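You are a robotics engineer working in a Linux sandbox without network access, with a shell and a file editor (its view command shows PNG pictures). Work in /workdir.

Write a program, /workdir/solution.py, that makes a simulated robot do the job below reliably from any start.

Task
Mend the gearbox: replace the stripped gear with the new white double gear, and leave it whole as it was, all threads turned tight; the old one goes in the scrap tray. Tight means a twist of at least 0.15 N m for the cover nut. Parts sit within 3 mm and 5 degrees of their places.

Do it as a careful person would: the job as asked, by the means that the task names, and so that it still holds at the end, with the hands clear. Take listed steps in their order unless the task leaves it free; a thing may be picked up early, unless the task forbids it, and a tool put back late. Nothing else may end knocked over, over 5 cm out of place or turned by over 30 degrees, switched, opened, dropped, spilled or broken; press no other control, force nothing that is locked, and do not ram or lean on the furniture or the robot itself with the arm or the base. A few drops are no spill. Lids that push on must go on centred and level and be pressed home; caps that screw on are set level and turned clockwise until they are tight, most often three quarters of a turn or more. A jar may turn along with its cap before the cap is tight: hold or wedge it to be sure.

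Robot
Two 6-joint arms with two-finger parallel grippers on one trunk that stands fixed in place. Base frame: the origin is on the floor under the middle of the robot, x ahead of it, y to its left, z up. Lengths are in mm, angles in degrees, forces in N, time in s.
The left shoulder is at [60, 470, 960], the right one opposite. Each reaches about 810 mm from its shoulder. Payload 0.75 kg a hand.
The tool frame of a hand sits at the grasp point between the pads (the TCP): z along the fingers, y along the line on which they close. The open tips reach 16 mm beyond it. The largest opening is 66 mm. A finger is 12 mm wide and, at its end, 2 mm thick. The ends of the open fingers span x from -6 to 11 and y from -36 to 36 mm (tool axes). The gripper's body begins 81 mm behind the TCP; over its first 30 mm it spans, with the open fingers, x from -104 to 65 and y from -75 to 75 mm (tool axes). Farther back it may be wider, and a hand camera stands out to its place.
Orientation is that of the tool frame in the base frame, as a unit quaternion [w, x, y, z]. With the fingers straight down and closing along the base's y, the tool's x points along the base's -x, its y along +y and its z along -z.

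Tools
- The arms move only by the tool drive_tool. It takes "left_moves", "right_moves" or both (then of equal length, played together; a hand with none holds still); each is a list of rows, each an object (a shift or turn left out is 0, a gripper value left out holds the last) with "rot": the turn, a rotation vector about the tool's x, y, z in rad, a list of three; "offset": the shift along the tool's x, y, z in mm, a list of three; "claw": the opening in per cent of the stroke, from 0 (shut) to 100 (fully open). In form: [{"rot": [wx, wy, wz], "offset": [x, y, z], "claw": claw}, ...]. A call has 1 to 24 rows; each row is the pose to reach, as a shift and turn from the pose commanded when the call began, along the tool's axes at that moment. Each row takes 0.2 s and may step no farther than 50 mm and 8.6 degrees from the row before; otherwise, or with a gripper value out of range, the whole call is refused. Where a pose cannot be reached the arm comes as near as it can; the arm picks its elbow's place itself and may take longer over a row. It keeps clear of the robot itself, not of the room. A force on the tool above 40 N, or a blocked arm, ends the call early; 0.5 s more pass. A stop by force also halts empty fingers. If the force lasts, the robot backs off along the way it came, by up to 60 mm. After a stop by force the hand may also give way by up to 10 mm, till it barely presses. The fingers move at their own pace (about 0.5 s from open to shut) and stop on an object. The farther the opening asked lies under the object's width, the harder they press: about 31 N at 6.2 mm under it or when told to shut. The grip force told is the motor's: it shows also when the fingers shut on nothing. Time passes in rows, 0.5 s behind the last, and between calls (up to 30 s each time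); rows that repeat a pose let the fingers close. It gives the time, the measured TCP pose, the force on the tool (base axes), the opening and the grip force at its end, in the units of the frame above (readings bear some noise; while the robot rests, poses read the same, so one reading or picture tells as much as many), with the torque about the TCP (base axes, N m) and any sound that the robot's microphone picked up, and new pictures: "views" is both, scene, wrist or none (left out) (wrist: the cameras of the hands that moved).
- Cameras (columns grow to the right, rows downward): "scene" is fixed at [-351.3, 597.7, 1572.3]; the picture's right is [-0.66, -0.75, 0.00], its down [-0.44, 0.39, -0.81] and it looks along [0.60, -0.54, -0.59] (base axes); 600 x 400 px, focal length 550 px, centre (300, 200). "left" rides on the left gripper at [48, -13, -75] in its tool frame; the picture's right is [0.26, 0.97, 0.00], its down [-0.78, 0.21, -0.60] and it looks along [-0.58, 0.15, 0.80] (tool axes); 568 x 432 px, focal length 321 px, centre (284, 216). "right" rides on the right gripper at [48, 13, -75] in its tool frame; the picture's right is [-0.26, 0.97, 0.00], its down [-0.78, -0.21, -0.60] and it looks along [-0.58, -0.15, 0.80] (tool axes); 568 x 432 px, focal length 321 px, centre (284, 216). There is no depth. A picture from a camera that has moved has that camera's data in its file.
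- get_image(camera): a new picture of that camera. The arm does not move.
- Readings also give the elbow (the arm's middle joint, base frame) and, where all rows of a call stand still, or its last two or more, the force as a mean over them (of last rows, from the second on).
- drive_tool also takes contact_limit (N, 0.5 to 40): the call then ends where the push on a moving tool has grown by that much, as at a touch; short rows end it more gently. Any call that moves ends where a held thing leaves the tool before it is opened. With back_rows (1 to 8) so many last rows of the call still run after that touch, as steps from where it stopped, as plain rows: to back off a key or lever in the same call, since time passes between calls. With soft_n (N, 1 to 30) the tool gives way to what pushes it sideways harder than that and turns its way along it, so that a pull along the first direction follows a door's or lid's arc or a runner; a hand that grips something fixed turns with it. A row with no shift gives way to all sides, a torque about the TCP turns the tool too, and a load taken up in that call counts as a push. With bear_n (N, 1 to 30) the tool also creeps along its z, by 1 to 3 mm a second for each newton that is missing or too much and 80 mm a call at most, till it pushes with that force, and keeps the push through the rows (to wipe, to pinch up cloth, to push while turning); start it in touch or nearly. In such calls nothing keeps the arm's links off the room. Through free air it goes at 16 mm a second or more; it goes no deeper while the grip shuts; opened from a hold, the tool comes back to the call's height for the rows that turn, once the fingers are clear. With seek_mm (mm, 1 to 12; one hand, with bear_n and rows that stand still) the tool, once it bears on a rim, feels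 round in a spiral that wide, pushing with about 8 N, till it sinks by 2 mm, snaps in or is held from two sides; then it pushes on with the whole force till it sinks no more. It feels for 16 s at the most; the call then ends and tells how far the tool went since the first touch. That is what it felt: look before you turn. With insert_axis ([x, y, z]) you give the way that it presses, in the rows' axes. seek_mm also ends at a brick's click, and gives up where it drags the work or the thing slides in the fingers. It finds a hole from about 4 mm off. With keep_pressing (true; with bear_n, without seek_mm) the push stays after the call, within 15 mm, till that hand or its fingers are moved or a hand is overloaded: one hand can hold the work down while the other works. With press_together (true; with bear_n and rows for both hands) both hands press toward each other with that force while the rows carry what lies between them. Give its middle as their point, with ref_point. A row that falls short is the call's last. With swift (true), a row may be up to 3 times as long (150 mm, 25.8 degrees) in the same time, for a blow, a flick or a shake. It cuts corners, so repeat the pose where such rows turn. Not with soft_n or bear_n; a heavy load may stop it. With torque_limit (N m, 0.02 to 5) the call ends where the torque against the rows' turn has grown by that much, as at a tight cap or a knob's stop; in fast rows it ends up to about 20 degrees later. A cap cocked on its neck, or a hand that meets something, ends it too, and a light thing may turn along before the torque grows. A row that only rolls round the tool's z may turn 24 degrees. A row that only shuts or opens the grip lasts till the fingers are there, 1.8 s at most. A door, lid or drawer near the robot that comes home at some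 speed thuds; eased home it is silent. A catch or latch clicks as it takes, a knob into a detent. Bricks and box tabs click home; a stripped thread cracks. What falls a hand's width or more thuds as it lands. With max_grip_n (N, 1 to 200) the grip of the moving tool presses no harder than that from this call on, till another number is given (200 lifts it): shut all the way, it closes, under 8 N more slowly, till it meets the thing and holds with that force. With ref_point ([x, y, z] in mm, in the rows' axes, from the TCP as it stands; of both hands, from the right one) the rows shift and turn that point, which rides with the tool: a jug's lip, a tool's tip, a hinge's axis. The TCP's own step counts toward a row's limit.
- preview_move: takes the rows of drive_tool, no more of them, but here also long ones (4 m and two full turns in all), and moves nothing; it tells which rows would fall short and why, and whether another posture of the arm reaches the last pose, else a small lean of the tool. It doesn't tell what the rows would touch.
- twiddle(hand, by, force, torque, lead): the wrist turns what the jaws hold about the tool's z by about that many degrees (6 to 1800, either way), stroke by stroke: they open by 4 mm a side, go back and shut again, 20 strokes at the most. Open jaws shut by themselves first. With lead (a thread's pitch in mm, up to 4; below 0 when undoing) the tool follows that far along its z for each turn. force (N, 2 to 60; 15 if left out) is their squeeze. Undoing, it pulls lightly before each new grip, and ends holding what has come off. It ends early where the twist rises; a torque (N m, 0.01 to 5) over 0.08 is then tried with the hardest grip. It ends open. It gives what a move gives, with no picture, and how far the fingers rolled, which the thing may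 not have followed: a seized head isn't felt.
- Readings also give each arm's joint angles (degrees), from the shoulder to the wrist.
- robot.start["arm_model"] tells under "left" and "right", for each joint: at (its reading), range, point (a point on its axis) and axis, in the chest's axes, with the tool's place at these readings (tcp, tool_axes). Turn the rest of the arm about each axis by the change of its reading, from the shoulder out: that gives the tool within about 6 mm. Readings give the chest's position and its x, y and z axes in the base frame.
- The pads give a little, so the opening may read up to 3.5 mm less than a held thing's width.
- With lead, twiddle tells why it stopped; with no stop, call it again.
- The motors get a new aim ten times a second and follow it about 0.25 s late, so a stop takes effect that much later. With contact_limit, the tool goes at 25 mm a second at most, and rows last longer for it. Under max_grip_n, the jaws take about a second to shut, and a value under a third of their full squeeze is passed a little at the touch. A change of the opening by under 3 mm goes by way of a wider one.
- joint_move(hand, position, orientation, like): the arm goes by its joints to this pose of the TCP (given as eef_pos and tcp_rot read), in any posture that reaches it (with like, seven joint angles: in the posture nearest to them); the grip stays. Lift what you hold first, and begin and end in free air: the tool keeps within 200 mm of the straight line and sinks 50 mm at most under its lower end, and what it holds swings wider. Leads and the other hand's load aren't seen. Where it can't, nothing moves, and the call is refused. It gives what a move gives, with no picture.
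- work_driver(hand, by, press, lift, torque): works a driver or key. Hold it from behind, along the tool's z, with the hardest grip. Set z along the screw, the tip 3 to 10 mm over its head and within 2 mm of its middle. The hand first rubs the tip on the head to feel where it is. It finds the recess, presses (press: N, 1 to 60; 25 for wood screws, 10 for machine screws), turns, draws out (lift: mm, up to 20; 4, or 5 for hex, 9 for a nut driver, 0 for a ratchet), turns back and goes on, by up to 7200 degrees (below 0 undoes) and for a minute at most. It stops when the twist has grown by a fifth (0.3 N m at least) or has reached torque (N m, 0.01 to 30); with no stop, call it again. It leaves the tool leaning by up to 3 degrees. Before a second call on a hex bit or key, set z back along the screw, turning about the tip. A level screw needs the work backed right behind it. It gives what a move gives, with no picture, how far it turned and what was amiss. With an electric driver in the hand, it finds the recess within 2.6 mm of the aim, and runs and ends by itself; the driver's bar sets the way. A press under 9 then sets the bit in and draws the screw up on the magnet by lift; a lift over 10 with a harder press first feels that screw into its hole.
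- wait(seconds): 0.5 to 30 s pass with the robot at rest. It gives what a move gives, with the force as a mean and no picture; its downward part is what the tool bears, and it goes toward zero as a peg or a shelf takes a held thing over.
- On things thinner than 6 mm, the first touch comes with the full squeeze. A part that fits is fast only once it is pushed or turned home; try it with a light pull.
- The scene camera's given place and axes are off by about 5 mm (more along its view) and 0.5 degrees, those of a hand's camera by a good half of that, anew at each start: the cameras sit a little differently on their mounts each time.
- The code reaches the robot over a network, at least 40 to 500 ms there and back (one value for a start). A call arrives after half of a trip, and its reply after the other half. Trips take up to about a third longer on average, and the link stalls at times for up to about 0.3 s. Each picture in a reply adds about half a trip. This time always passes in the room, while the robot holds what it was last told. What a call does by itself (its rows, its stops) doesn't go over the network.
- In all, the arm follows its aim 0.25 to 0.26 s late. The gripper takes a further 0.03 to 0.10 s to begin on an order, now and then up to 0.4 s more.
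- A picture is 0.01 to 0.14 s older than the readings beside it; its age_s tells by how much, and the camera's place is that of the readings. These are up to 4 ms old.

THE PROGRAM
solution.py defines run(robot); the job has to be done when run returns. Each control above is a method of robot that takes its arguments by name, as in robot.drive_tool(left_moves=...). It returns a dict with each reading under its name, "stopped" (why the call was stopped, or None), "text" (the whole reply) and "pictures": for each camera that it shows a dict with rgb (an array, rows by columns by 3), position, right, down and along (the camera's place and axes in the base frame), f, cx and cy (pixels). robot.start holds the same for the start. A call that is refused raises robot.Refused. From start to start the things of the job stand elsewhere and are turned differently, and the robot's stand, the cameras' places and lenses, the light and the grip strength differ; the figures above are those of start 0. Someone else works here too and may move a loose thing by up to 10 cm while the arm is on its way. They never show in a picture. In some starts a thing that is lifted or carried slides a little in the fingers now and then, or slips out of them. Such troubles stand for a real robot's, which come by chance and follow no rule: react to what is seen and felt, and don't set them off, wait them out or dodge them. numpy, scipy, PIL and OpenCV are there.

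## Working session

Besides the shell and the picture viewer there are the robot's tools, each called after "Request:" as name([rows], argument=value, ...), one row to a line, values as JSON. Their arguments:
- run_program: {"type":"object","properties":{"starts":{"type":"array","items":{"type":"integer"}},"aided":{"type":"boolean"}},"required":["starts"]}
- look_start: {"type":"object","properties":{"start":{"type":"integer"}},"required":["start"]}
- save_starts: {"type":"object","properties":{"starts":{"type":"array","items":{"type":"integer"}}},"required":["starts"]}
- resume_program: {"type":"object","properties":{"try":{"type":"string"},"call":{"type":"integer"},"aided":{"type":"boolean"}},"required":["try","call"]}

Start 0 reads:
time_s: 0.0
left_eef_pos: [375.8, 183.7, 991.4]
left_tcp_rot: [-0.005, 0.001, 1.0, 0.004]
left_wrist_force: [0.0, -0.7, 0.0]
left_torque: [0.0, -0.03, -0.02]
left_width: 66.0
left_grasp_force: 0.1
left_joint angles: [42.2, 14.4, 0.0, 84.2, 0.0, 82.2, 42.1]
left_elbow: [158.0, 381.0, 1236.0]
right_eef_pos: [272.7, -99.3, 1077.0]
right_tcp_rot: [-0.002, -0.001, 1.0, -0.006]
right_wrist_force: [-0.5, 0.7, -0.1]
right_torque: [0.01, -0.01, -0.01]
right_width: 66.0
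right_grasp_force: 0.1
right_joint angles: [60.2, 14.5, 0.0, 67.6, 0.0, 98.6, 60.1]
right_elbow: [125.9, -355.0, 1235.8]
chest position: [0.0, -0.0, 959.9]
chest axes: [[1.0, -0.0002, 0.0], [0.0002, 1.0, 0.0], [0.0, 0.0, 1.0]]
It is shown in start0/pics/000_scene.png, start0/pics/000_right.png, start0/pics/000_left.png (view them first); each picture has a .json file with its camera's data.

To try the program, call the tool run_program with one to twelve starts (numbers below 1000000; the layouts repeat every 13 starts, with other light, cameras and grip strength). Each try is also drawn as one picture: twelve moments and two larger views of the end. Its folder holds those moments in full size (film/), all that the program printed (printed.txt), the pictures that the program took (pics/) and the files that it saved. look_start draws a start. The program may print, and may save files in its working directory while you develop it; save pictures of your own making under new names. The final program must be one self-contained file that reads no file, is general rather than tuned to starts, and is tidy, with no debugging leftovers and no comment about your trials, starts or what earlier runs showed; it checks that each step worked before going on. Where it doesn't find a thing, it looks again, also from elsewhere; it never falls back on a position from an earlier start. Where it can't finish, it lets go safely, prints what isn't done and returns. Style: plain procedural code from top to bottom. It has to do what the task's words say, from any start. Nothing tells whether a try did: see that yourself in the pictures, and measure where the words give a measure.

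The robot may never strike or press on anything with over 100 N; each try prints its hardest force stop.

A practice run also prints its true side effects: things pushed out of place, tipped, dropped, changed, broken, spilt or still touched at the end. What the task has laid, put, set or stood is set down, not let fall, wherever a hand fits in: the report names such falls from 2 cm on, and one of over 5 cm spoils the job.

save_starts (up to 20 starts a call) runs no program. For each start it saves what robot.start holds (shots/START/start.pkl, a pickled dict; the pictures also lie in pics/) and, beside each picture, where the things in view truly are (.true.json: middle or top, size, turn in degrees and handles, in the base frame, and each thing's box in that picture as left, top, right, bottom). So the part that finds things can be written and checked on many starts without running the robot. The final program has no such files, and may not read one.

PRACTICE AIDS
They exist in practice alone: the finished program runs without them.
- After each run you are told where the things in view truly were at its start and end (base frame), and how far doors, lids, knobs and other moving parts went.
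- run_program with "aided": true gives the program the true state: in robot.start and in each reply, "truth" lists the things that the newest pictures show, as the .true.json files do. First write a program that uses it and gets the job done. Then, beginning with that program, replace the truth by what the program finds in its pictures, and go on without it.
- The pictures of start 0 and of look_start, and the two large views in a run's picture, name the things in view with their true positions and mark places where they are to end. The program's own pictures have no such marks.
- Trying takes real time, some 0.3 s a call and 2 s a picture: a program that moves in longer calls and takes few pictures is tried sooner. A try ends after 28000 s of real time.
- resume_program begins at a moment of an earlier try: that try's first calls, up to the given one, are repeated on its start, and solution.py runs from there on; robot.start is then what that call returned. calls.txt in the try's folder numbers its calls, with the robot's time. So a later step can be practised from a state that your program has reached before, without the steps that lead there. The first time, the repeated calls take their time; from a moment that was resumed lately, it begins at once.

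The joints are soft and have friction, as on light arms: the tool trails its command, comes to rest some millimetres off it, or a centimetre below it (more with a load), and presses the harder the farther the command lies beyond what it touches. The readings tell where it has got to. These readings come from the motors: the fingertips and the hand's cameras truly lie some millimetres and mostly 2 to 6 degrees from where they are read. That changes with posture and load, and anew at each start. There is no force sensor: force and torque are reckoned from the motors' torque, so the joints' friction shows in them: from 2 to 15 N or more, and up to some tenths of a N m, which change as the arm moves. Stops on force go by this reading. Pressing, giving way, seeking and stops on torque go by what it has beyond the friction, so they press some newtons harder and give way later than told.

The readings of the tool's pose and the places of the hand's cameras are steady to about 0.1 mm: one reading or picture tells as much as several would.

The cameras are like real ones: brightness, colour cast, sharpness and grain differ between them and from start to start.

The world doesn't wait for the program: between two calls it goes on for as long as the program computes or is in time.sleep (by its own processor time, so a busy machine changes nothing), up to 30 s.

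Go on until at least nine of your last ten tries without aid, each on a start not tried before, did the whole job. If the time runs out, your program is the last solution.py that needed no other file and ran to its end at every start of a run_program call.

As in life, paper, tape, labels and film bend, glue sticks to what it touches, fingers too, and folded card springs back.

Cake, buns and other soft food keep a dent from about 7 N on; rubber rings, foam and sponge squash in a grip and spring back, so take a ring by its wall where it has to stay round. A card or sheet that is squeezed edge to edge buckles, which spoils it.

```bash
cd /workdir; ls -laR . | head -50; cat start0/pics/*.json; nproc; free -g; python3 -V
```

```text
.:
total 16
drwxr-xr-x  4 agent agent 4096 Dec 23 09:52 .
drwxr-xr-x 22 root  root  4096 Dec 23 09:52 ..
drwxr-xr-x  2 agent agent 4096 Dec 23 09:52 pics
drwxr-xr-x  3 agent agent 4096 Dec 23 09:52 start0

./pics:
total 8
drwxr-xr-x 2 agent agent 4096 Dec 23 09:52 .
drwxr-xr-x 4 agent agent 4096 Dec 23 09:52 ..

./start0:
total 12
drwxr-xr-x 3 agent agent 4096 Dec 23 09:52 .
drwxr-xr-x 4 agent agent 4096 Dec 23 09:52 ..
drwxr-xr-x 2 agent agent 4096 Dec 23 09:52 pics

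./start0/pics:
total 1124
drwxr-xr-x 2 agent agent   4096 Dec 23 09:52 .
drwxr-xr-x 3 agent agent   4096 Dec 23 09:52 ..
-rw-r--r-- 1 agent agent    196 Jan  1  1970 000_left.json
-rw-r--r-- 1 agent agent 370130 Jan  1  1970 000_left.png
-rw-r--r-- 1 agent agent    197 Jan  1  1970 000_right.json
-rw-r--r-- 1 agent agent 354387 Jan  1  1970 000_right.png
-rw-r--r-- 1 agent agent    198 Jan  1  1970 000_scene.json
-rw-r--r-- 1 agent agent 399648 Jan  1  1970 000_scene.png
{"position": [328.8, 170.7, 1066.0], "right": [-0.2549, 0.9669, 0.0101], "down": [0.7813, 0.1997, 0.5914], "along": [0.5699, 0.1587, -0.8063], "f": 321.1, "cx": 284.0, "cy": 216.0, "age_s": 0.039}{"position": [224.7, -85.7, 1152.0], "right": [0.2547, 0.967, -0.0132], "down": [0.7791, -0.1971, 0.5952], "along": [0.5728, -0.1619, -0.8036], "f": 321.1, "cx": 284.0, "cy": 216.0, "age_s": 0.021}{"position": [-351.3, 597.7, 1572.3], "right": [-0.6646, -0.7472, 0.0], "down": [-0.4421, 0.3932, -0.8062], "along": [0.6024, -0.5358, -0.5917], "f": 549.5, "cx": 300.0, "cy": 200.0, "age_s": 0.023}2
               total        used        free      shared  buff/cache   available
Mem:               3           0           3           0           0           3
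Swap:              0           0           0
Python 3.13.15
```

View /workdir/start0/pics/000_scene.png

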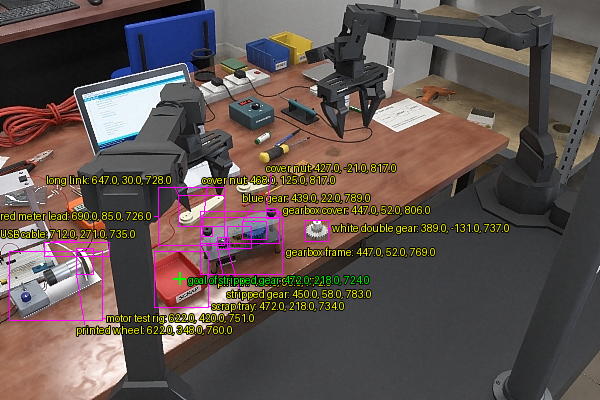

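View /workdir/start0/pics/000_right.png

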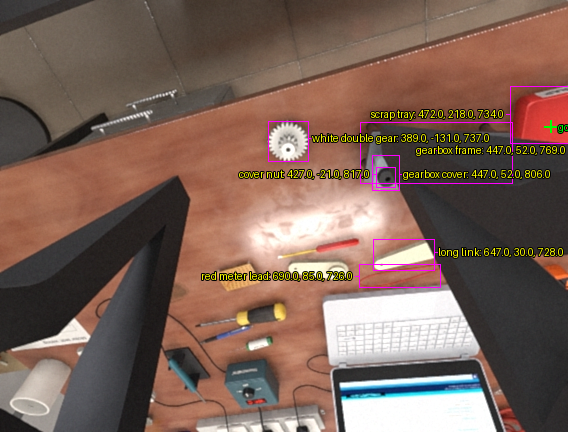

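View /workdir/start0/pics/000_left.png

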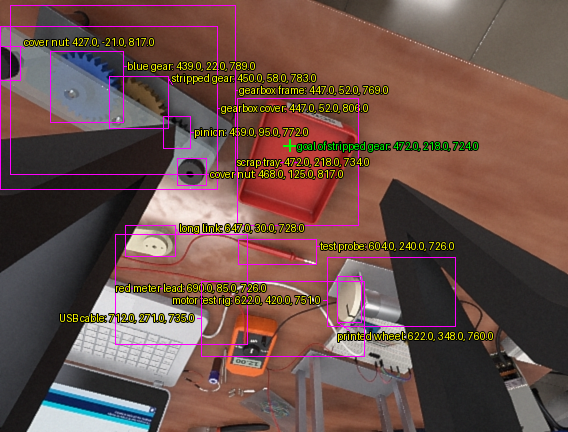

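Request:
save_starts(starts=[0,1,2,3,4,5,6,7,8,9,10,11,12])

```text
shots/0: start.pkl, pics/000_scene.true.json, pics/000_right.true.json, pics/000_left.true.json
shots/1: start.pkl, pics/000_scene.true.json, pics/000_right.true.json, pics/000_left.true.json
shots/2: start.pkl, pics/000_scene.true.json, pics/000_right.true.json, pics/000_left.true.json
shots/3: start.pkl, pics/000_scene.true.json, pics/000_right.true.json, pics/000_left.true.json
shots/4: start.pkl, pics/000_scene.true.json, pics/000_right.true.json, pics/000_left.true.json
shots/5: start.pkl, pics/000_scene.true.json, pics/000_right.true.json, pics/000_left.true.json
shots/6: start.pkl, pics/000_scene.true.json, pics/000_right.true.json, pics/000_left.true.json
shots/7: start.pkl, pics/000_scene.true.json, pics/000_right.true.json, pics/000_left.true.json
shots/8: start.pkl, pics/000_scene.true.json, pics/000_right.true.json, pics/000_left.true.json
shots/9: start.pkl, pics/000_scene.true.json, pics/000_right.true.json, pics/000_left.true.json
shots/10: start.pkl, pics/000_scene.true.json, pics/000_right.true.json, pics/000_left.true.json
shots/11: start.pkl, pics/000_scene.true.json, pics/000_right.true.json, pics/000_left.true.json
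shots/12: start.pkl, pics/000_scene.true.json, pics/000_right.true.json, pics/000_left.true.json
```

Request:
look_start(start=1)

```text
time_s: 0.0
left_eef_pos: [316.4, 160.0, 1073.6]
left_tcp_rot: [-0.004, 0.001, 1.0, 0.004]
left_wrist_force: [0.9, -0.5, 1.3]
left_torque: [0.01, 0.04, 0.0]
left_width: 65.9
left_grasp_force: 0.0
left_joint angles: [50.4, 9.0, 0.0, 76.0, 0.0, 95.7, 50.3]
left_elbow: [127.0, 389.2, 1247.1]
right_eef_pos: [323.3, -145.4, 1028.7]
right_tcp_rot: [-0.004, 0.0, 1.0, -0.005]
right_wrist_force: [-0.6, 0.0, -0.7]
right_torque: [0.01, 0.0, 0.0]
right_width: 65.9
right_grasp_force: 0.1
right_joint angles: [51.0, 12.1, 0.0, 80.3, 0.0, 88.4, 50.9]
right_elbow: [136.0, -375.9, 1241.1]
chest position: [-0.0, 0.2, 960.1]
chest axes: [[1.0, -0.0002, 0.0], [0.0002, 1.0, 0.0], [0.0, 0.0, 1.0]]
pictures: runs/002_start1/pics/000_scene.png, runs/002_start1/pics/000_right.png, runs/002_start1/pics/000_left.png
```

```bash
cd /workdir; ls -R shots/0 runs; cat shots/0/pics/000_scene.true.json; echo; python3 -c "
import pickle
s=pickle.load(open('shots/0/start.pkl','rb'))
for k,v in s.items():
    if k=='pictures':
        for c,p in v.items(): print(c,{a:(b if a!='rgb' else b.shape) for a,b in p.items()})
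    else: print(k,':',v)
"
```

```text
runs:
002_start1

runs/002_start1:
pics

runs/002_start1/pics:
000_left.json
000_left.png
000_right.json
000_right.png
000_scene.json
000_scene.png

shots/0:
pics
start.pkl

shots/0/pics:
000_left.json
000_left.png
000_left.true.json
000_right.json
000_right.png
000_right.true.json
000_scene.json
000_scene.png
000_scene.true.json
{"time_s": 0.0, "things": [{"name": "gearbox frame", "centre": [447.0, 52.0, 769.0], "size": [176.0, 72.0, 98.0], "yaw": -106.0, "tilt": 0, "foot_top_z": [720.0, 818.0], "box": [200, 217, 282, 274]}, {"name": "pinion", "centre": [459.0, 95.0, 772.0], "size": [28.0, 28.0, 12.0], "yaw": -106.0, "tilt": 0, "foot_top_z": [766.0, 778.0], "box": [217, 237, 229, 249]}, {"name": "white double gear", "centre": [389.0, -131.0, 737.0], "size": [55.0, 56.0, 35.0], "yaw": 9.0, "tilt": 0, "foot_top_z": [720.0, 755.0], "box": [305, 220, 328, 241]}, {"name": "blue gear", "centre": [439.0, 22.0, 789.0], "size": [55.0, 56.0, 24.0], "yaw": -106.0, "tilt": 0, "foot_top_z": [777.0, 801.0], "box": [242, 221, 266, 239]}, {"name": "gearbox cover", "centre": [447.0, 52.0, 806.0], "size": [176.0, 44.0, 8.0], "yaw": -106.0, "tilt": 0, "foot_top_z": [802.0, 810.0], "box": [200, 211, 279, 243]}, {"name": "cover nut", "centre": [468.0, 125.0, 817.0], "size": [22.0, 22.0, 14.0], "yaw": -106.0, "tilt": 0, "foot_top_z": [810.0, 824.0], "box": [202, 226, 212, 236]}, {"name": "cover nut", "centre": [427.0, -21.0, 817.0], "size": [22.0, 22.0, 14.0], "yaw": -106.0, "tilt": 0, "foot_top_z": [810.0, 824.0], "box": [266, 208, 276, 218]}, {"name": "stripped gear", "centre": [450.0, 58.0, 783.0], "size": [55.0, 52.0, 35.0], "yaw": -106.0, "tilt": 0, "foot_top_z": [766.0, 801.0], "box": [227, 226, 251, 248]}, {"name": "scrap tray", "top": [472.0, 218.0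, 724.0], "size": [94.0, 114.0], "yaw": -92.0}, {"name": "scrap tray", "centre": [472.0, 218.0, 734.0], "size": [100.0, 120.0, 28.0], "yaw": -92.0, "tilt": 0, "foot_top_z": [720.0, 748.0], "box": [154, 251, 208, 307]}, {"name": "test probe", "centre": [604.0, 240.0, 726.0], "size": [111.0, 14.0, 14.0], "yaw": -90.0, "tilt": 8, "foot_top_z": [717.0, 736.0]}, {"name": "printed wheel", "centre": [622.0, 348.0, 760.0], "moves": "turns", "axis": [0.0, -1.0, 0.0], "pivot": [622.0, 350.0, 760.0], "now": 0.0, "shut_open": [0.0, 360.0], "box": [76, 248, 93, 274]}, {"name": "long link", "centre": [647.0, 30.0, 728.0], "size": [145.0, 44.0, 17.0], "yaw": -82.0, "tilt": 0, "foot_top_z": [720.0, 737.0], "box": [178, 195, 224, 226]}, {"name": "red meter lead", "centre": [690.0, 85.0, 726.0], "corners": [[758.0, 238.0, 762.0], [604.0, 185.0, 724.0], [694.0, -70.0, 721.0], [707.0, -71.0, 721.0]], "top_z": 773.0, "box": [158, 187, 224, 245]}, {"name": "motor test rig", "centre": [622.0, 420.0, 751.0], "size": [170.0, 76.0, 62.0], "yaw": -90.0, "tilt": 0, "foot_top_z": [720.0, 782.0], "box": [9, 251, 102, 320]}, {"name": "USB cable", "centre": [712.0, 271.0, 735.0], "corners": [[815.0, 177.0, 729.0], [698.0, 403.0, 772.0], [698.0, 403.0, 772.0], [696.0, 204.0, 722.0]], "top_z": 788.0, "box": [44, 242, 109, 256]}]}
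stopped : None
text : time_s: 0.0
left_eef_pos: [375.8, 183.7, 991.4]
left_tcp_rot: [-0.005, 0.001, 1.0, 0.004]
left_wrist_force: [0.0, -0.7, 0.0]
left_torque: [0.0, -0.03, -0.02]
left_width: 66.0
left_grasp_force: 0.1
left_joint angles: [42.2, 14.4, 0.0, 84.2, 0.0, 82.2, 42.1]
left_elbow: [158.0, 381.0, 1236.0]
right_eef_pos: [272.7, -99.3, 1077.0]
right_tcp_rot: [-0.002, -0.001, 1.0, -0.006]
right_wrist_force: [-0.5, 0.7, -0.1]
right_torque: [0.01, -0.01, -0.01]
right_width: 66.0
right_grasp_force: 0.1
right_joint angles: [60.2, 14.5, 0.0, 67.6, 0.0, 98.6, 60.1]
right_elbow: [125.9, -355.0, 1235.8]
chest position: [0.0, -0.0, 959.9]
chest axes: [[1.0, -0.0002, 0.0], [0.0002, 1.0, 0.0], [0.0, 0.0, 1.0]]
time_s : 0.0
left_eef_pos : [375.8, 183.7, 991.4]
left_tcp_rot : [-0.005, 0.001, 1.0, 0.004]
left_wrist_force : [0.0, -0.7, 0.0]
left_torque : [0.0, -0.03, -0.02]
left_width : 66.0
left_grasp_force : 0.1
left_joint angles : [42.2, 14.4, 0.0, 84.2, 0.0, 82.2, 42.1]
left_elbow : [158.0, 381.0, 1236.0]
right_eef_pos : [272.7, -99.3, 1077.0]
right_tcp_rot : [-0.002, -0.001, 1.0, -0.006]
right_wrist_force : [-0.5, 0.7, -0.1]
right_torque : [0.01, -0.01, -0.01]
right_width : 66.0
right_grasp_force : 0.1
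right_joint angles : [60.2, 14.5, 0.0, 67.6, 0.0, 98.6, 60.1]
right_elbow : [125.9, -355.0, 1235.8]
chest position : [0.0, -0.0, 959.9]
chest axes : [[1.0, -0.0002, 0.0], [0.0002, 1.0, 0.0], [0.0, 0.0, 1.0]]
scene {'position': array([-351.3,  597.7, 1572.3]), 'right': array([-0.6646, -0.7472,  0.    ]), 'down': array([-0.4421,  0.3932, -0.8062]), 'along': array([ 0.6024, -0.5358, -0.5917]), 'f': 549.5, 'cx': 300.0, 'cy': 200.0, 'age_s': 0.023, 'rgb': (400, 600, 3)}
right {'position': array([ 224.7,  -85.7, 1152. ]), 'right': array([ 0.2547,  0.967 , -0.0132]), 'down': array([ 0.7791, -0.1971,  0.5952]), 'along': array([ 0.5728, -0.1619, -0.8036]), 'f': 321.1, 'cx': 284.0, 'cy': 216.0, 'age_s': 0.021, 'rgb': (432, 568, 3)}
left {'position': array([ 328.8,  170.7, 1066. ]), 'right': array([-0.2549,  0.9669,  0.0101]), 'down': array([0.7813, 0.1997, 0.5914]), 'along': array([ 0.5699,  0.1587, -0.8063]), 'f': 321.1, 'cx': 284.0, 'cy': 216.0, 'age_s': 0.039, 'rgb': (432, 568, 3)}
arm_model : {'left': {'at': [42.2, 14.36, 0.0, 84.22, 0.0, 82.17, 42.08], 'range': [[-175.0, 175.0], [-104.0, 70.0], [0.0, 0.0], [2.0, 178.0], [-175.0, 175.0], [-105.0, 126.0], [-175.0, 175.0]], 'point': [[60.0, 470.0, -48.0], [60.0, 470.0, 0.0], [60.0, 470.0, 0.0], [157.9, 381.3, 275.8], [304.4, 248.4, 246.0], [377.6, 182.0, 231.1], [376.6, 182.9, 126.3]], 'axis': [[0.0, 0.0, -1.0], [0.6717, 0.7409, 0.0], [0.0, 0.0, 0.0], [0.6717, 0.7409, 0.0], [-0.7326, 0.6641, 0.1493], [0.6717, 0.7409, -0.0001], [0.0098, -0.0088, 0.9999]], 'slides': [False, False, False, False, False, False, False], 'tcp': [375.8, 183.8, 31.3], 'tool_axes': [[-1.0, 0.0011, 0.0091], [0.0012, 1.0, 0.0088], [-0.009, 0.0088, -0.9999]]}, 'right': {'at': [60.17, 14.5, 0.0, 67.62, -0.03, 98.62, 60.06], 'range': [[-175.0, 175.0], [-104.0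, 70.0], [0.0, 0.0], [2.0, 178.0], [-175.0, 175.0], [-105.0, 126.0], [-175.0, 175.0]], 'point': [[60.0, -470.0, -48.1], [60.0, -470.0, 0.0], [60.0, -470.0, 0.0], [126.0, -354.8, 275.5], [224.6, -183.0, 303.0], [273.8, -97.0, 316.7], [273.2, -98.2, 211.9]], 'axis': [[0.0, 0.0, 1.0], [-0.8675, 0.4974, 0.0], [0.0, 0.0, 0.0], [-0.8675, 0.4974, 0.0], [0.4927, 0.8594, 0.1371], [-0.8675, 0.4974, -0.0005], [-0.006, -0.0114, -0.9999]], 'slides': [False, False, False, False, False, False, False], 'tcp': [272.7, -99.3, 116.9], 'tool_axes': [[-1.0, -0.0012, 0.0052], [-0.0013, 0.9999, -0.0114], [-0.0052, -0.0114, -0.9999]]}}
```

View /workdir/runs/002_start1/pics/000_scene.png

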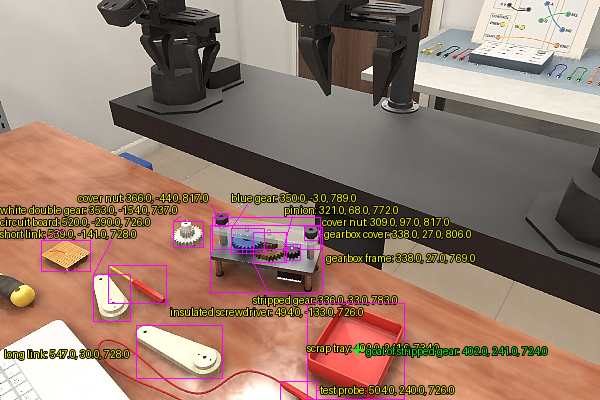

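```bash
cd /workdir; cat > show_truth.py <<'E'
import json,glob,pickle,numpy as np
for s in range(13):
    d={}
    for f in glob.glob(f'shots/{s}/pics/*.true.json'):
        for t in json.load(open(f))['things']:
            if 'centre' in t: d[(t['name'],tuple(t['centre']))]=t
    st=pickle.load(open(f'shots/{s}/start.pkl','rb'))
    print('---',s,'L',st['left_eef_pos'],'R',st['right_eef_pos'],'cam',st['pictures']['scene']['position'],st['pictures']['scene']['f'],st['pictures']['left']['f'],st['pictures']['right']['f'], st['chest position'])
    for k in sorted(d):
        t=d[k]
        if any(w in k[0] for w in('gear','nut','pinion','tray')): print('   ',k[0],t['centre'],t.get('size'),t.get('yaw'),t.get('foot_top_z'))
    print('    others:',[(k[0],k[1][:2]) for k in sorted(d) if not any(w in k[0] for w in('gear','nut','pinion','tray'))])
E
python3 show_truth.py
python3 -c "
import pickle,numpy as np
from PIL import Image
for cam in ['scene','left','right']:
    ims=[pickle.load(open(f'shots/{s}/start.pkl','rb'))['pictures'][cam]['rgb'] for s in range(13)]
    h,w,_=ims[0].shape
    for part,(a,b) in enumerate([(0,9),(9,13)]):
        sub=ims[a:b]; n=(len(sub)+2)//3
        M=np.zeros((h*n,w*3,3),np.uint8)
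        for i,im in enumerate(sub): M[i//3*h:(i//3+1)*h,i%3*w:(i%3+1)*w]=im
        Image.fromarray(M).save(f'pics/all_{cam}_{part}.png')
"
```

```text
--- 0 L [375.8, 183.7, 991.4] R [272.7, -99.3, 1077.0] cam [-351.3  597.7 1572.3] 549.5 321.1 321.1 [0.0, -0.0, 959.9]
    blue gear [439.0, 22.0, 789.0] [55.0, 56.0, 24.0] -106.0 [777.0, 801.0]
    cover nut [427.0, -21.0, 817.0] [22.0, 22.0, 14.0] -106.0 [810.0, 824.0]
    cover nut [468.0, 125.0, 817.0] [22.0, 22.0, 14.0] -106.0 [810.0, 824.0]
    gearbox cover [447.0, 52.0, 806.0] [176.0, 44.0, 8.0] -106.0 [802.0, 810.0]
    gearbox frame [447.0, 52.0, 769.0] [176.0, 72.0, 98.0] -106.0 [720.0, 818.0]
    pinion [459.0, 95.0, 772.0] [28.0, 28.0, 12.0] -106.0 [766.0, 778.0]
    scrap tray [472.0, 218.0, 734.0] [100.0, 120.0, 28.0] -92.0 [720.0, 748.0]
    stripped gear [450.0, 58.0, 783.0] [55.0, 52.0, 35.0] -106.0 [766.0, 801.0]
    white double gear [389.0, -131.0, 737.0] [55.0, 56.0, 35.0] 9.0 [720.0, 755.0]
    others: [('USB cable', (712.0, 271.0)), ('long link', (647.0, 30.0)), ('motor test rig', (622.0, 420.0)), ('printed wheel', (622.0, 348.0)), ('red meter lead', (690.0, 85.0)), ('test probe', (604.0, 240.0))]
--- 1 L [316.4, 160.0, 1073.6] R [323.3, -145.4, 1028.7] cam [ 818.7  440.4 1278.1] 480.8 321.1 321.1 [-0.0, 0.2, 960.1]
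    blue gear [350.0, -3.0, 789.0] [55.0, 56.0, 24.0] -68.0 [777.0, 801.0]
    cover nut [309.0, 97.0, 817.0] [22.0, 22.0, 14.0] -68.0 [810.0, 824.0]
    cover nut [366.0, -44.0, 817.0] [22.0, 22.0, 14.0] -68.0 [810.0, 824.0]
    gearbox cover [338.0, 27.0, 806.0] [176.0, 44.0, 8.0] -68.0 [802.0, 810.0]
    gearbox frame [338.0, 27.0, 769.0] [176.0, 72.0, 98.0] -68.0 [720.0, 818.0]
    pinion [321.0, 68.0, 772.0] [28.0, 28.0, 12.0] -68.0 [766.0, 778.0]
    scrap tray [402.0, 241.0, 734.0] [100.0, 120.0, 28.0] -83.0 [720.0, 748.0]
    stripped gear [336.0, 33.0, 783.0] [55.0, 52.0, 35.0] -68.0 [766.0, 801.0]
    white double gear [353.0, -154.0, 737.0] [55.0, 56.0, 35.0] -25.0 [720.0, 755.0]
    others: [('circuit board', (520.0, -290.0)), ('insulated screwdriver', (494.0, -133.0)), ('long link', (547.0, 30.0)), ('printed wheel', (522.0, 348.0)), ('short link', (539.0, -141.0)), ('test probe', (504.0, 240.0))]
--- 2 L [376.8, 181.8, 994.2] R [271.8, -101.8, 1075.6] cam [ 648.5  584.4 1383.8] 454.8 321.1 321.1 [-0.1, -0.0, 960.1]
    blue gear [432.0, 8.0, 789.0] [55.0, 56.0, 24.0] -104.0 [777.0, 801.0]
    cover nut [421.0, -34.0, 817.0] [22.0, 22.0, 14.0] -104.0 [810.0, 824.0]
    cover nut [459.0, 113.0, 817.0] [22.0, 22.0, 14.0] -104.0 [810.0, 824.0]
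    gearbox cover [440.0, 39.0, 806.0] [176.0, 44.0, 8.0] -104.0 [802.0, 810.0]
    gearbox frame [440.0, 39.0, 769.0] [176.0, 72.0, 98.0] -104.0 [720.0, 818.0]
    pinion [451.0, 82.0, 772.0] [28.0, 28.0, 12.0] -104.0 [766.0, 778.0]
    scrap tray [490.0, 225.0, 734.0] [100.0, 120.0, 28.0] -117.0 [720.0, 748.0]
    stripped gear [442.0, 45.0, 783.0] [55.0, 52.0, 35.0] -104.0 [766.0, 801.0]
    white double gear [397.0, -133.0, 737.0] [55.0, 56.0, 35.0] -80.0 [720.0, 755.0]
    others: [('USB cable', (712.0, 271.0)), ('long link', (647.0, 30.0)), ('motor test rig', (622.0, 420.0)), ('printed wheel', (622.0, 348.0)), ('red meter lead', (690.0, 85.0)), ('test probe', (604.0, 240.0))]
--- 3 L [333.8, 118.8, 1016.6] R [327.0, -135.9, 1054.5] cam [ 794.6 -196.  1382.5] 513.3 321.1 321.1 [-0.0, 0.0, 959.9]
    blue gear [435.0, -80.0, 789.0] [55.0, 56.0, 24.0] -88.0 [777.0, 801.0]
    cover nut [431.0, 28.0, 817.0] [22.0, 22.0, 14.0] -88.0 [810.0, 824.0]
    cover nut [436.0, -124.0, 817.0] [22.0, 22.0, 14.0] -88.0 [810.0, 824.0]
    gearbox cover [434.0, -48.0, 806.0] [176.0, 44.0, 8.0] -88.0 [802.0, 810.0]
    gearbox frame [434.0, -48.0, 769.0] [176.0, 72.0, 98.0] -88.0 [720.0, 818.0]
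    pinion [432.0, -4.0, 772.0] [28.0, 28.0, 12.0] -88.0 [766.0, 778.0]
    scrap tray [321.0, 159.0, 734.0] [100.0, 120.0, 28.0] -89.0 [720.0, 748.0]
    stripped gear [435.0, -42.0, 783.0] [55.0, 52.0, 35.0] -88.0 [766.0, 801.0]
    white double gear [311.0, -82.0, 737.0] [55.0, 56.0, 35.0] -177.0 [720.0, 755.0]
    others: [('USB cable', (612.0, 171.0)), ('insulated screwdriver', (494.0, -233.0)), ('long link', (547.0, -70.0)), ('motor test rig', (522.0, 320.0)), ('printed wheel', (522.0, 248.0)), ('test probe', (504.0, 140.0))]
--- 4 L [275.6, 401.0, 1060.4] R [353.3, 3.9, 956.6] cam [ 632.5  617.2 1409.7] 468.2 321.1 321.1 [0.1, 0.1, 959.8]
    blue gear [303.0, 153.0, 789.0] [55.0, 56.0, 24.0] -108.0 [777.0, 801.0]
    cover nut [290.0, 111.0, 817.0] [22.0, 22.0, 14.0] -108.0 [810.0, 824.0]
    cover nut [336.0, 256.0, 817.0] [22.0, 22.0, 14.0] -108.0 [810.0, 824.0]
    gearbox cover [313.0, 184.0, 806.0] [176.0, 44.0, 8.0] -108.0 [802.0, 810.0]
    gearbox frame [313.0, 184.0, 769.0] [176.0, 72.0, 98.0] -108.0 [720.0, 818.0]
    pinion [327.0, 226.0, 772.0] [28.0, 28.0, 12.0] -108.0 [766.0, 778.0]
    scrap tray [342.0, 367.0, 734.0] [100.0, 120.0, 28.0] -80.0 [720.0, 748.0]
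    stripped gear [316.0, 189.0, 783.0] [55.0, 52.0, 35.0] -108.0 [766.0, 801.0]
    white double gear [291.0, -39.0, 737.0] [55.0, 56.0, 35.0] 156.0 [720.0, 755.0]
    others: [('circuit board', (470.0, -140.0)), ('cross screwdriver', (580.0, -180.0)), ('insulated screwdriver', (444.0, 17.0)), ('long link', (497.0, 180.0)), ('printed wheel', (472.0, 498.0)), ('short link', (489.0, 9.0))]
--- 5 L [367.6, 200.9, 1033.2] R [270.7, -104.7, 1064.6] cam [ 914.5   93.9 1351. ] 477.0 321.1 321.1 [-0.1, 0.0, 960.0]
    blue gear [400.0, -18.0, 789.0] [55.0, 56.0, 24.0] -109.0 [777.0, 801.0]
    cover nut [386.0, -59.0, 817.0] [22.0, 22.0, 14.0] -109.0 [810.0, 824.0]
    cover nut [435.0, 84.0, 817.0] [22.0, 22.0, 14.0] -109.0 [810.0, 824.0]
    gearbox cover [411.0, 13.0, 806.0] [176.0, 44.0, 8.0] -109.0 [802.0, 810.0]
    gearbox frame [411.0, 13.0, 769.0] [176.0, 72.0, 98.0] -109.0 [720.0, 818.0]
    pinion [425.0, 54.0, 772.0] [28.0, 28.0, 12.0] -109.0 [766.0, 778.0]
    scrap tray [464.0, 198.0, 734.0] [100.0, 120.0, 28.0] -92.0 [720.0, 748.0]
    stripped gear [414.0, 18.0, 783.0] [55.0, 52.0, 35.0] -109.0 [766.0, 801.0]
    white double gear [399.0, -136.0, 737.0] [55.0, 56.0, 35.0] -167.0 [720.0, 755.0]
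    others: [('USB cable', (662.0, 221.0)), ('USB plug', (648.0, 352.0)), ('motor test rig', (572.0, 370.0)), ('printed wheel', (572.0, 298.0)), ('speed knob', (559.0, 432.0)), ('test probe', (554.0, 190.0))]
--- 6 L [312.8, 166.7, 1076.0] R [269.8, -106.2, 1077.1] cam [ 582.   329.6 1526.5] 463.1 321.1 321.1 [0.1, -0.1, 959.9]
    blue gear [393.0, -12.0, 789.0] [55.0, 56.0, 24.0] -84.0 [777.0, 801.0]
    cover nut [381.0, 95.0, 817.0] [22.0, 22.0, 14.0] -84.0 [810.0, 824.0]
    cover nut [398.0, -56.0, 817.0] [22.0, 22.0, 14.0] -84.0 [810.0, 824.0]
    gearbox cover [390.0, 20.0, 806.0] [176.0, 44.0, 8.0] -84.0 [802.0, 810.0]
    gearbox frame [390.0, 20.0, 769.0] [176.0, 72.0, 98.0] -84.0 [720.0, 818.0]
    pinion [385.0, 63.0, 772.0] [28.0, 28.0, 12.0] -84.0 [766.0, 778.0]
    scrap tray [379.0, 215.0, 734.0] [100.0, 120.0, 28.0] -77.0 [720.0, 748.0]
    stripped gear [390.0, 26.0, 783.0] [55.0, 52.0, 35.0] -84.0 [766.0, 801.0]
    white double gear [319.0, -145.0, 737.0] [55.0, 56.0, 35.0] 126.0 [720.0, 755.0]
    others: [('insulated screwdriver', (494.0, -133.0)), ('long link', (547.0, 30.0)), ('printed wheel', (522.0, 348.0)), ('short link', (539.0, -141.0)), ('test probe', (504.0, 240.0))]
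--- 7 L [289.9, 14.1, 1041.5] R [412.9, -311.2, 1001.7] cam [1047.4 -203.9 1351. ] 540.2 321.1 321.1 [-0.1, 0.0, 960.1]
    blue gear [444.0, -158.0, 789.0] [55.0, 56.0, 24.0] -129.0 [777.0, 801.0]
    cover nut [416.0, -192.0, 817.0] [22.0, 22.0, 14.0] -129.0 [810.0, 824.0]
    cover nut [513.0, -74.0, 817.0] [22.0, 22.0, 14.0] -129.0 [810.0, 824.0]
    gearbox cover [465.0, -133.0, 806.0] [176.0, 44.0, 8.0] -129.0 [802.0, 810.0]
    gearbox frame [465.0, -133.0, 769.0] [176.0, 72.0, 98.0] -129.0 [720.0, 818.0]
    pinion [492.0, -99.0, 772.0] [28.0, 28.0, 12.0] -129.0 [766.0, 778.0]
    stripped gear [469.0, -129.0, 783.0] [55.0, 52.0, 35.0] -129.0 [766.0, 801.0]
    white double gear [325.0, -222.0, 737.0] [55.0, 56.0, 35.0] -180.0 [720.0, 755.0]
    others: [('circuit board', (339.0, -467.0)), ('cross screwdriver', (389.0, -573.0)), ('enter key', (621.0, -501.0)), ('insulated screwdriver', (432.0, -337.0)), ('long link', (585.0, -260.0)), ('red meter lead', (654.0, -251.0)), ('short link', (458.0, -375.0))]
--- 8 L [338.5, 104.1, 1008.6] R [355.7, -219.8, 1043.8] cam [ -83.2 -539.3 1280.8] 549.5 321.1 321.1 [0.0, 0.1, 959.8]
    blue gear [438.0, -65.0, 789.0] [55.0, 56.0, 24.0] -72.0 [777.0, 801.0]
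    cover nut [405.0, 38.0, 817.0] [22.0, 22.0, 14.0] -72.0 [810.0, 824.0]
    cover nut [452.0, -107.0, 817.0] [22.0, 22.0, 14.0] -72.0 [810.0, 824.0]
    gearbox cover [428.0, -34.0, 806.0] [176.0, 44.0, 8.0] -72.0 [802.0, 810.0]
    gearbox frame [428.0, -34.0, 769.0] [176.0, 72.0, 98.0] -72.0 [720.0, 818.0]
    pinion [415.0, 8.0, 772.0] [28.0, 28.0, 12.0] -72.0 [766.0, 778.0]
    scrap tray [403.0, 216.0, 734.0] [100.0, 120.0, 28.0] -94.0 [720.0, 748.0]
    stripped gear [428.0, -28.0, 783.0] [55.0, 52.0, 35.0] -72.0 [766.0, 801.0]
    white double gear [348.0, -195.0, 737.0] [55.0, 56.0, 35.0] -46.0 [720.0, 755.0]
    others: [('circuit board', (570.0, -340.0)), ('insulated screwdriver', (544.0, -183.0)), ('long link', (597.0, -20.0)), ('printed wheel', (572.0, 298.0)), ('short link', (589.0, -191.0)), ('test probe', (554.0, 190.0))]
--- 9 L [357.9, 216.0, 1065.9] R [281.5, -71.4, 1077.0] cam [-149.7  421.  1312.6] 549.5 321.1 321.1 [-0.0, -0.3, 960.0]
    blue gear [393.0, 51.0, 789.0] [55.0, 56.0, 24.0] -85.0 [777.0, 801.0]
    cover nut [385.0, 159.0, 817.0] [22.0, 22.0, 14.0] -85.0 [810.0, 824.0]
    cover nut [397.0, 7.0, 817.0] [22.0, 22.0, 14.0] -85.0 [810.0, 824.0]
    gearbox cover [391.0, 83.0, 806.0] [176.0, 44.0, 8.0] -85.0 [802.0, 810.0]
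    gearbox frame [391.0, 83.0, 769.0] [176.0, 72.0, 98.0] -85.0 [720.0, 818.0]
    pinion [387.0, 127.0, 772.0] [28.0, 28.0, 12.0] -85.0 [766.0, 778.0]
    scrap tray [518.0, 169.0, 734.0] [100.0, 120.0, 28.0] 176.0 [720.0, 748.0]
    stripped gear [391.0, 89.0, 783.0] [55.0, 52.0, 35.0] -85.0 [766.0, 801.0]
    white double gear [502.0, -66.0, 737.0] [55.0, 56.0, 35.0] 22.0 [720.0, 755.0]
    others: [('printed wheel', (622.0, 348.0)), ('test probe', (604.0, 240.0))]
--- 10 L [320.6, 150.6, 1060.4] R [376.9, -182.3, 1001.8] cam [ 901.3  127.9 1397.5] 536.0 321.1 321.1 [-0.1, 0.0, 959.9]
    blue gear [445.0, -34.0, 789.0] [55.0, 56.0, 24.0] -57.0 [777.0, 801.0]
    cover nut [387.0, 57.0, 817.0] [22.0, 22.0, 14.0] -57.0 [810.0, 824.0]
    cover nut [469.0, -71.0, 817.0] [22.0, 22.0, 14.0] -57.0 [810.0, 824.0]
    gearbox cover [428.0, -7.0, 806.0] [176.0, 44.0, 8.0] -57.0 [802.0, 810.0]
    gearbox frame [428.0, -7.0, 769.0] [176.0, 72.0, 98.0] -57.0 [720.0, 818.0]
    pinion [404.0, 30.0, 772.0] [28.0, 28.0, 12.0] -57.0 [766.0, 778.0]
    scrap tray [403.0, 199.0, 734.0] [100.0, 120.0, 28.0] -111.0 [720.0, 748.0]
    stripped gear [426.0, -2.0, 783.0] [55.0, 52.0, 35.0] -57.0 [766.0, 801.0]
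    white double gear [402.0, -180.0, 737.0] [55.0, 56.0, 35.0] 54.0 [720.0, 755.0]
    others: [('circuit board', (570.0, -340.0)), ('insulated screwdriver', (544.0, -183.0)), ('long link', (597.0, -20.0)), ('printed wheel', (572.0, 298.0)), ('short link', (589.0, -191.0)), ('test probe', (554.0, 190.0))]
--- 11 L [334.5, 116.2, 1047.3] R [348.8, -231.1, 1008.6] cam [ 981.2  126.3 1434.8] 466.7 321.1 321.1 [0.0, 0.0, 959.9]
    blue gear [423.0, -84.0, 789.0] [55.0, 56.0, 24.0] -120.0 [777.0, 801.0]
    cover nut [401.0, -122.0, 817.0] [22.0, 22.0, 14.0] -120.0 [810.0, 824.0]
    cover nut [478.0, 9.0, 817.0] [22.0, 22.0, 14.0] -120.0 [810.0, 824.0]
    gearbox cover [439.0, -57.0, 806.0] [176.0, 44.0, 8.0] -120.0 [802.0, 810.0]
    gearbox frame [439.0, -57.0, 769.0] [176.0, 72.0, 98.0] -120.0 [720.0, 818.0]
    pinion [462.0, -19.0, 772.0] [28.0, 28.0, 12.0] -120.0 [766.0, 778.0]
    scrap tray [591.0, 72.0, 734.0] [100.0, 120.0, 28.0] -144.0 [720.0, 748.0]
    stripped gear [443.0, -52.0, 783.0] [55.0, 52.0, 35.0] -120.0 [766.0, 801.0]
    white double gear [574.0, -123.0, 737.0] [55.0, 56.0, 35.0] 71.0 [720.0, 755.0]
    others: [('circuit board', (375.0, -431.0)), ('cross screwdriver', (424.0, -537.0)), ('insulated screwdriver', (468.0, -301.0)), ('long link', (620.0, -224.0)), ('red meter lead', (689.0, -215.0)), ('short link', (493.0, -339.0))]
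--- 12 L [305.8, 179.2, 1077.5] R [345.2, -77.9, 993.7] cam [ 808.    36.6 1446.7] 540.6 321.1 321.1 [-0.0, 0.0, 960.3]
    blue gear [393.0, 30.0, 789.0] [55.0, 56.0, 24.0] -65.0 [777.0, 801.0]
    cover nut [347.0, 128.0, 817.0] [22.0, 22.0, 14.0] -65.0 [810.0, 824.0]
    cover nut [411.0, -10.0, 817.0] [22.0, 22.0, 14.0] -65.0 [810.0, 824.0]
    gearbox cover [379.0, 59.0, 806.0] [176.0, 44.0, 8.0] -65.0 [802.0, 810.0]
    gearbox frame [379.0, 59.0, 769.0] [176.0, 72.0, 98.0] -65.0 [720.0, 818.0]
    pinion [361.0, 99.0, 772.0] [28.0, 28.0, 12.0] -65.0 [766.0, 778.0]
    scrap tray [380.0, 242.0, 734.0] [100.0, 120.0, 28.0] -72.0 [720.0, 748.0]
    stripped gear [378.0, 65.0, 783.0] [55.0, 52.0, 35.0] -65.0 [766.0, 801.0]
    white double gear [333.0, -137.0, 737.0] [55.0, 56.0, 35.0] -110.0 [720.0, 755.0]
    others: [('circuit board', (570.0, -240.0)), ('insulated screwdriver', (544.0, -83.0)), ('long link', (597.0, 80.0)), ('short link', (589.0, -91.0)), ('test probe', (554.0, 290.0))]
```

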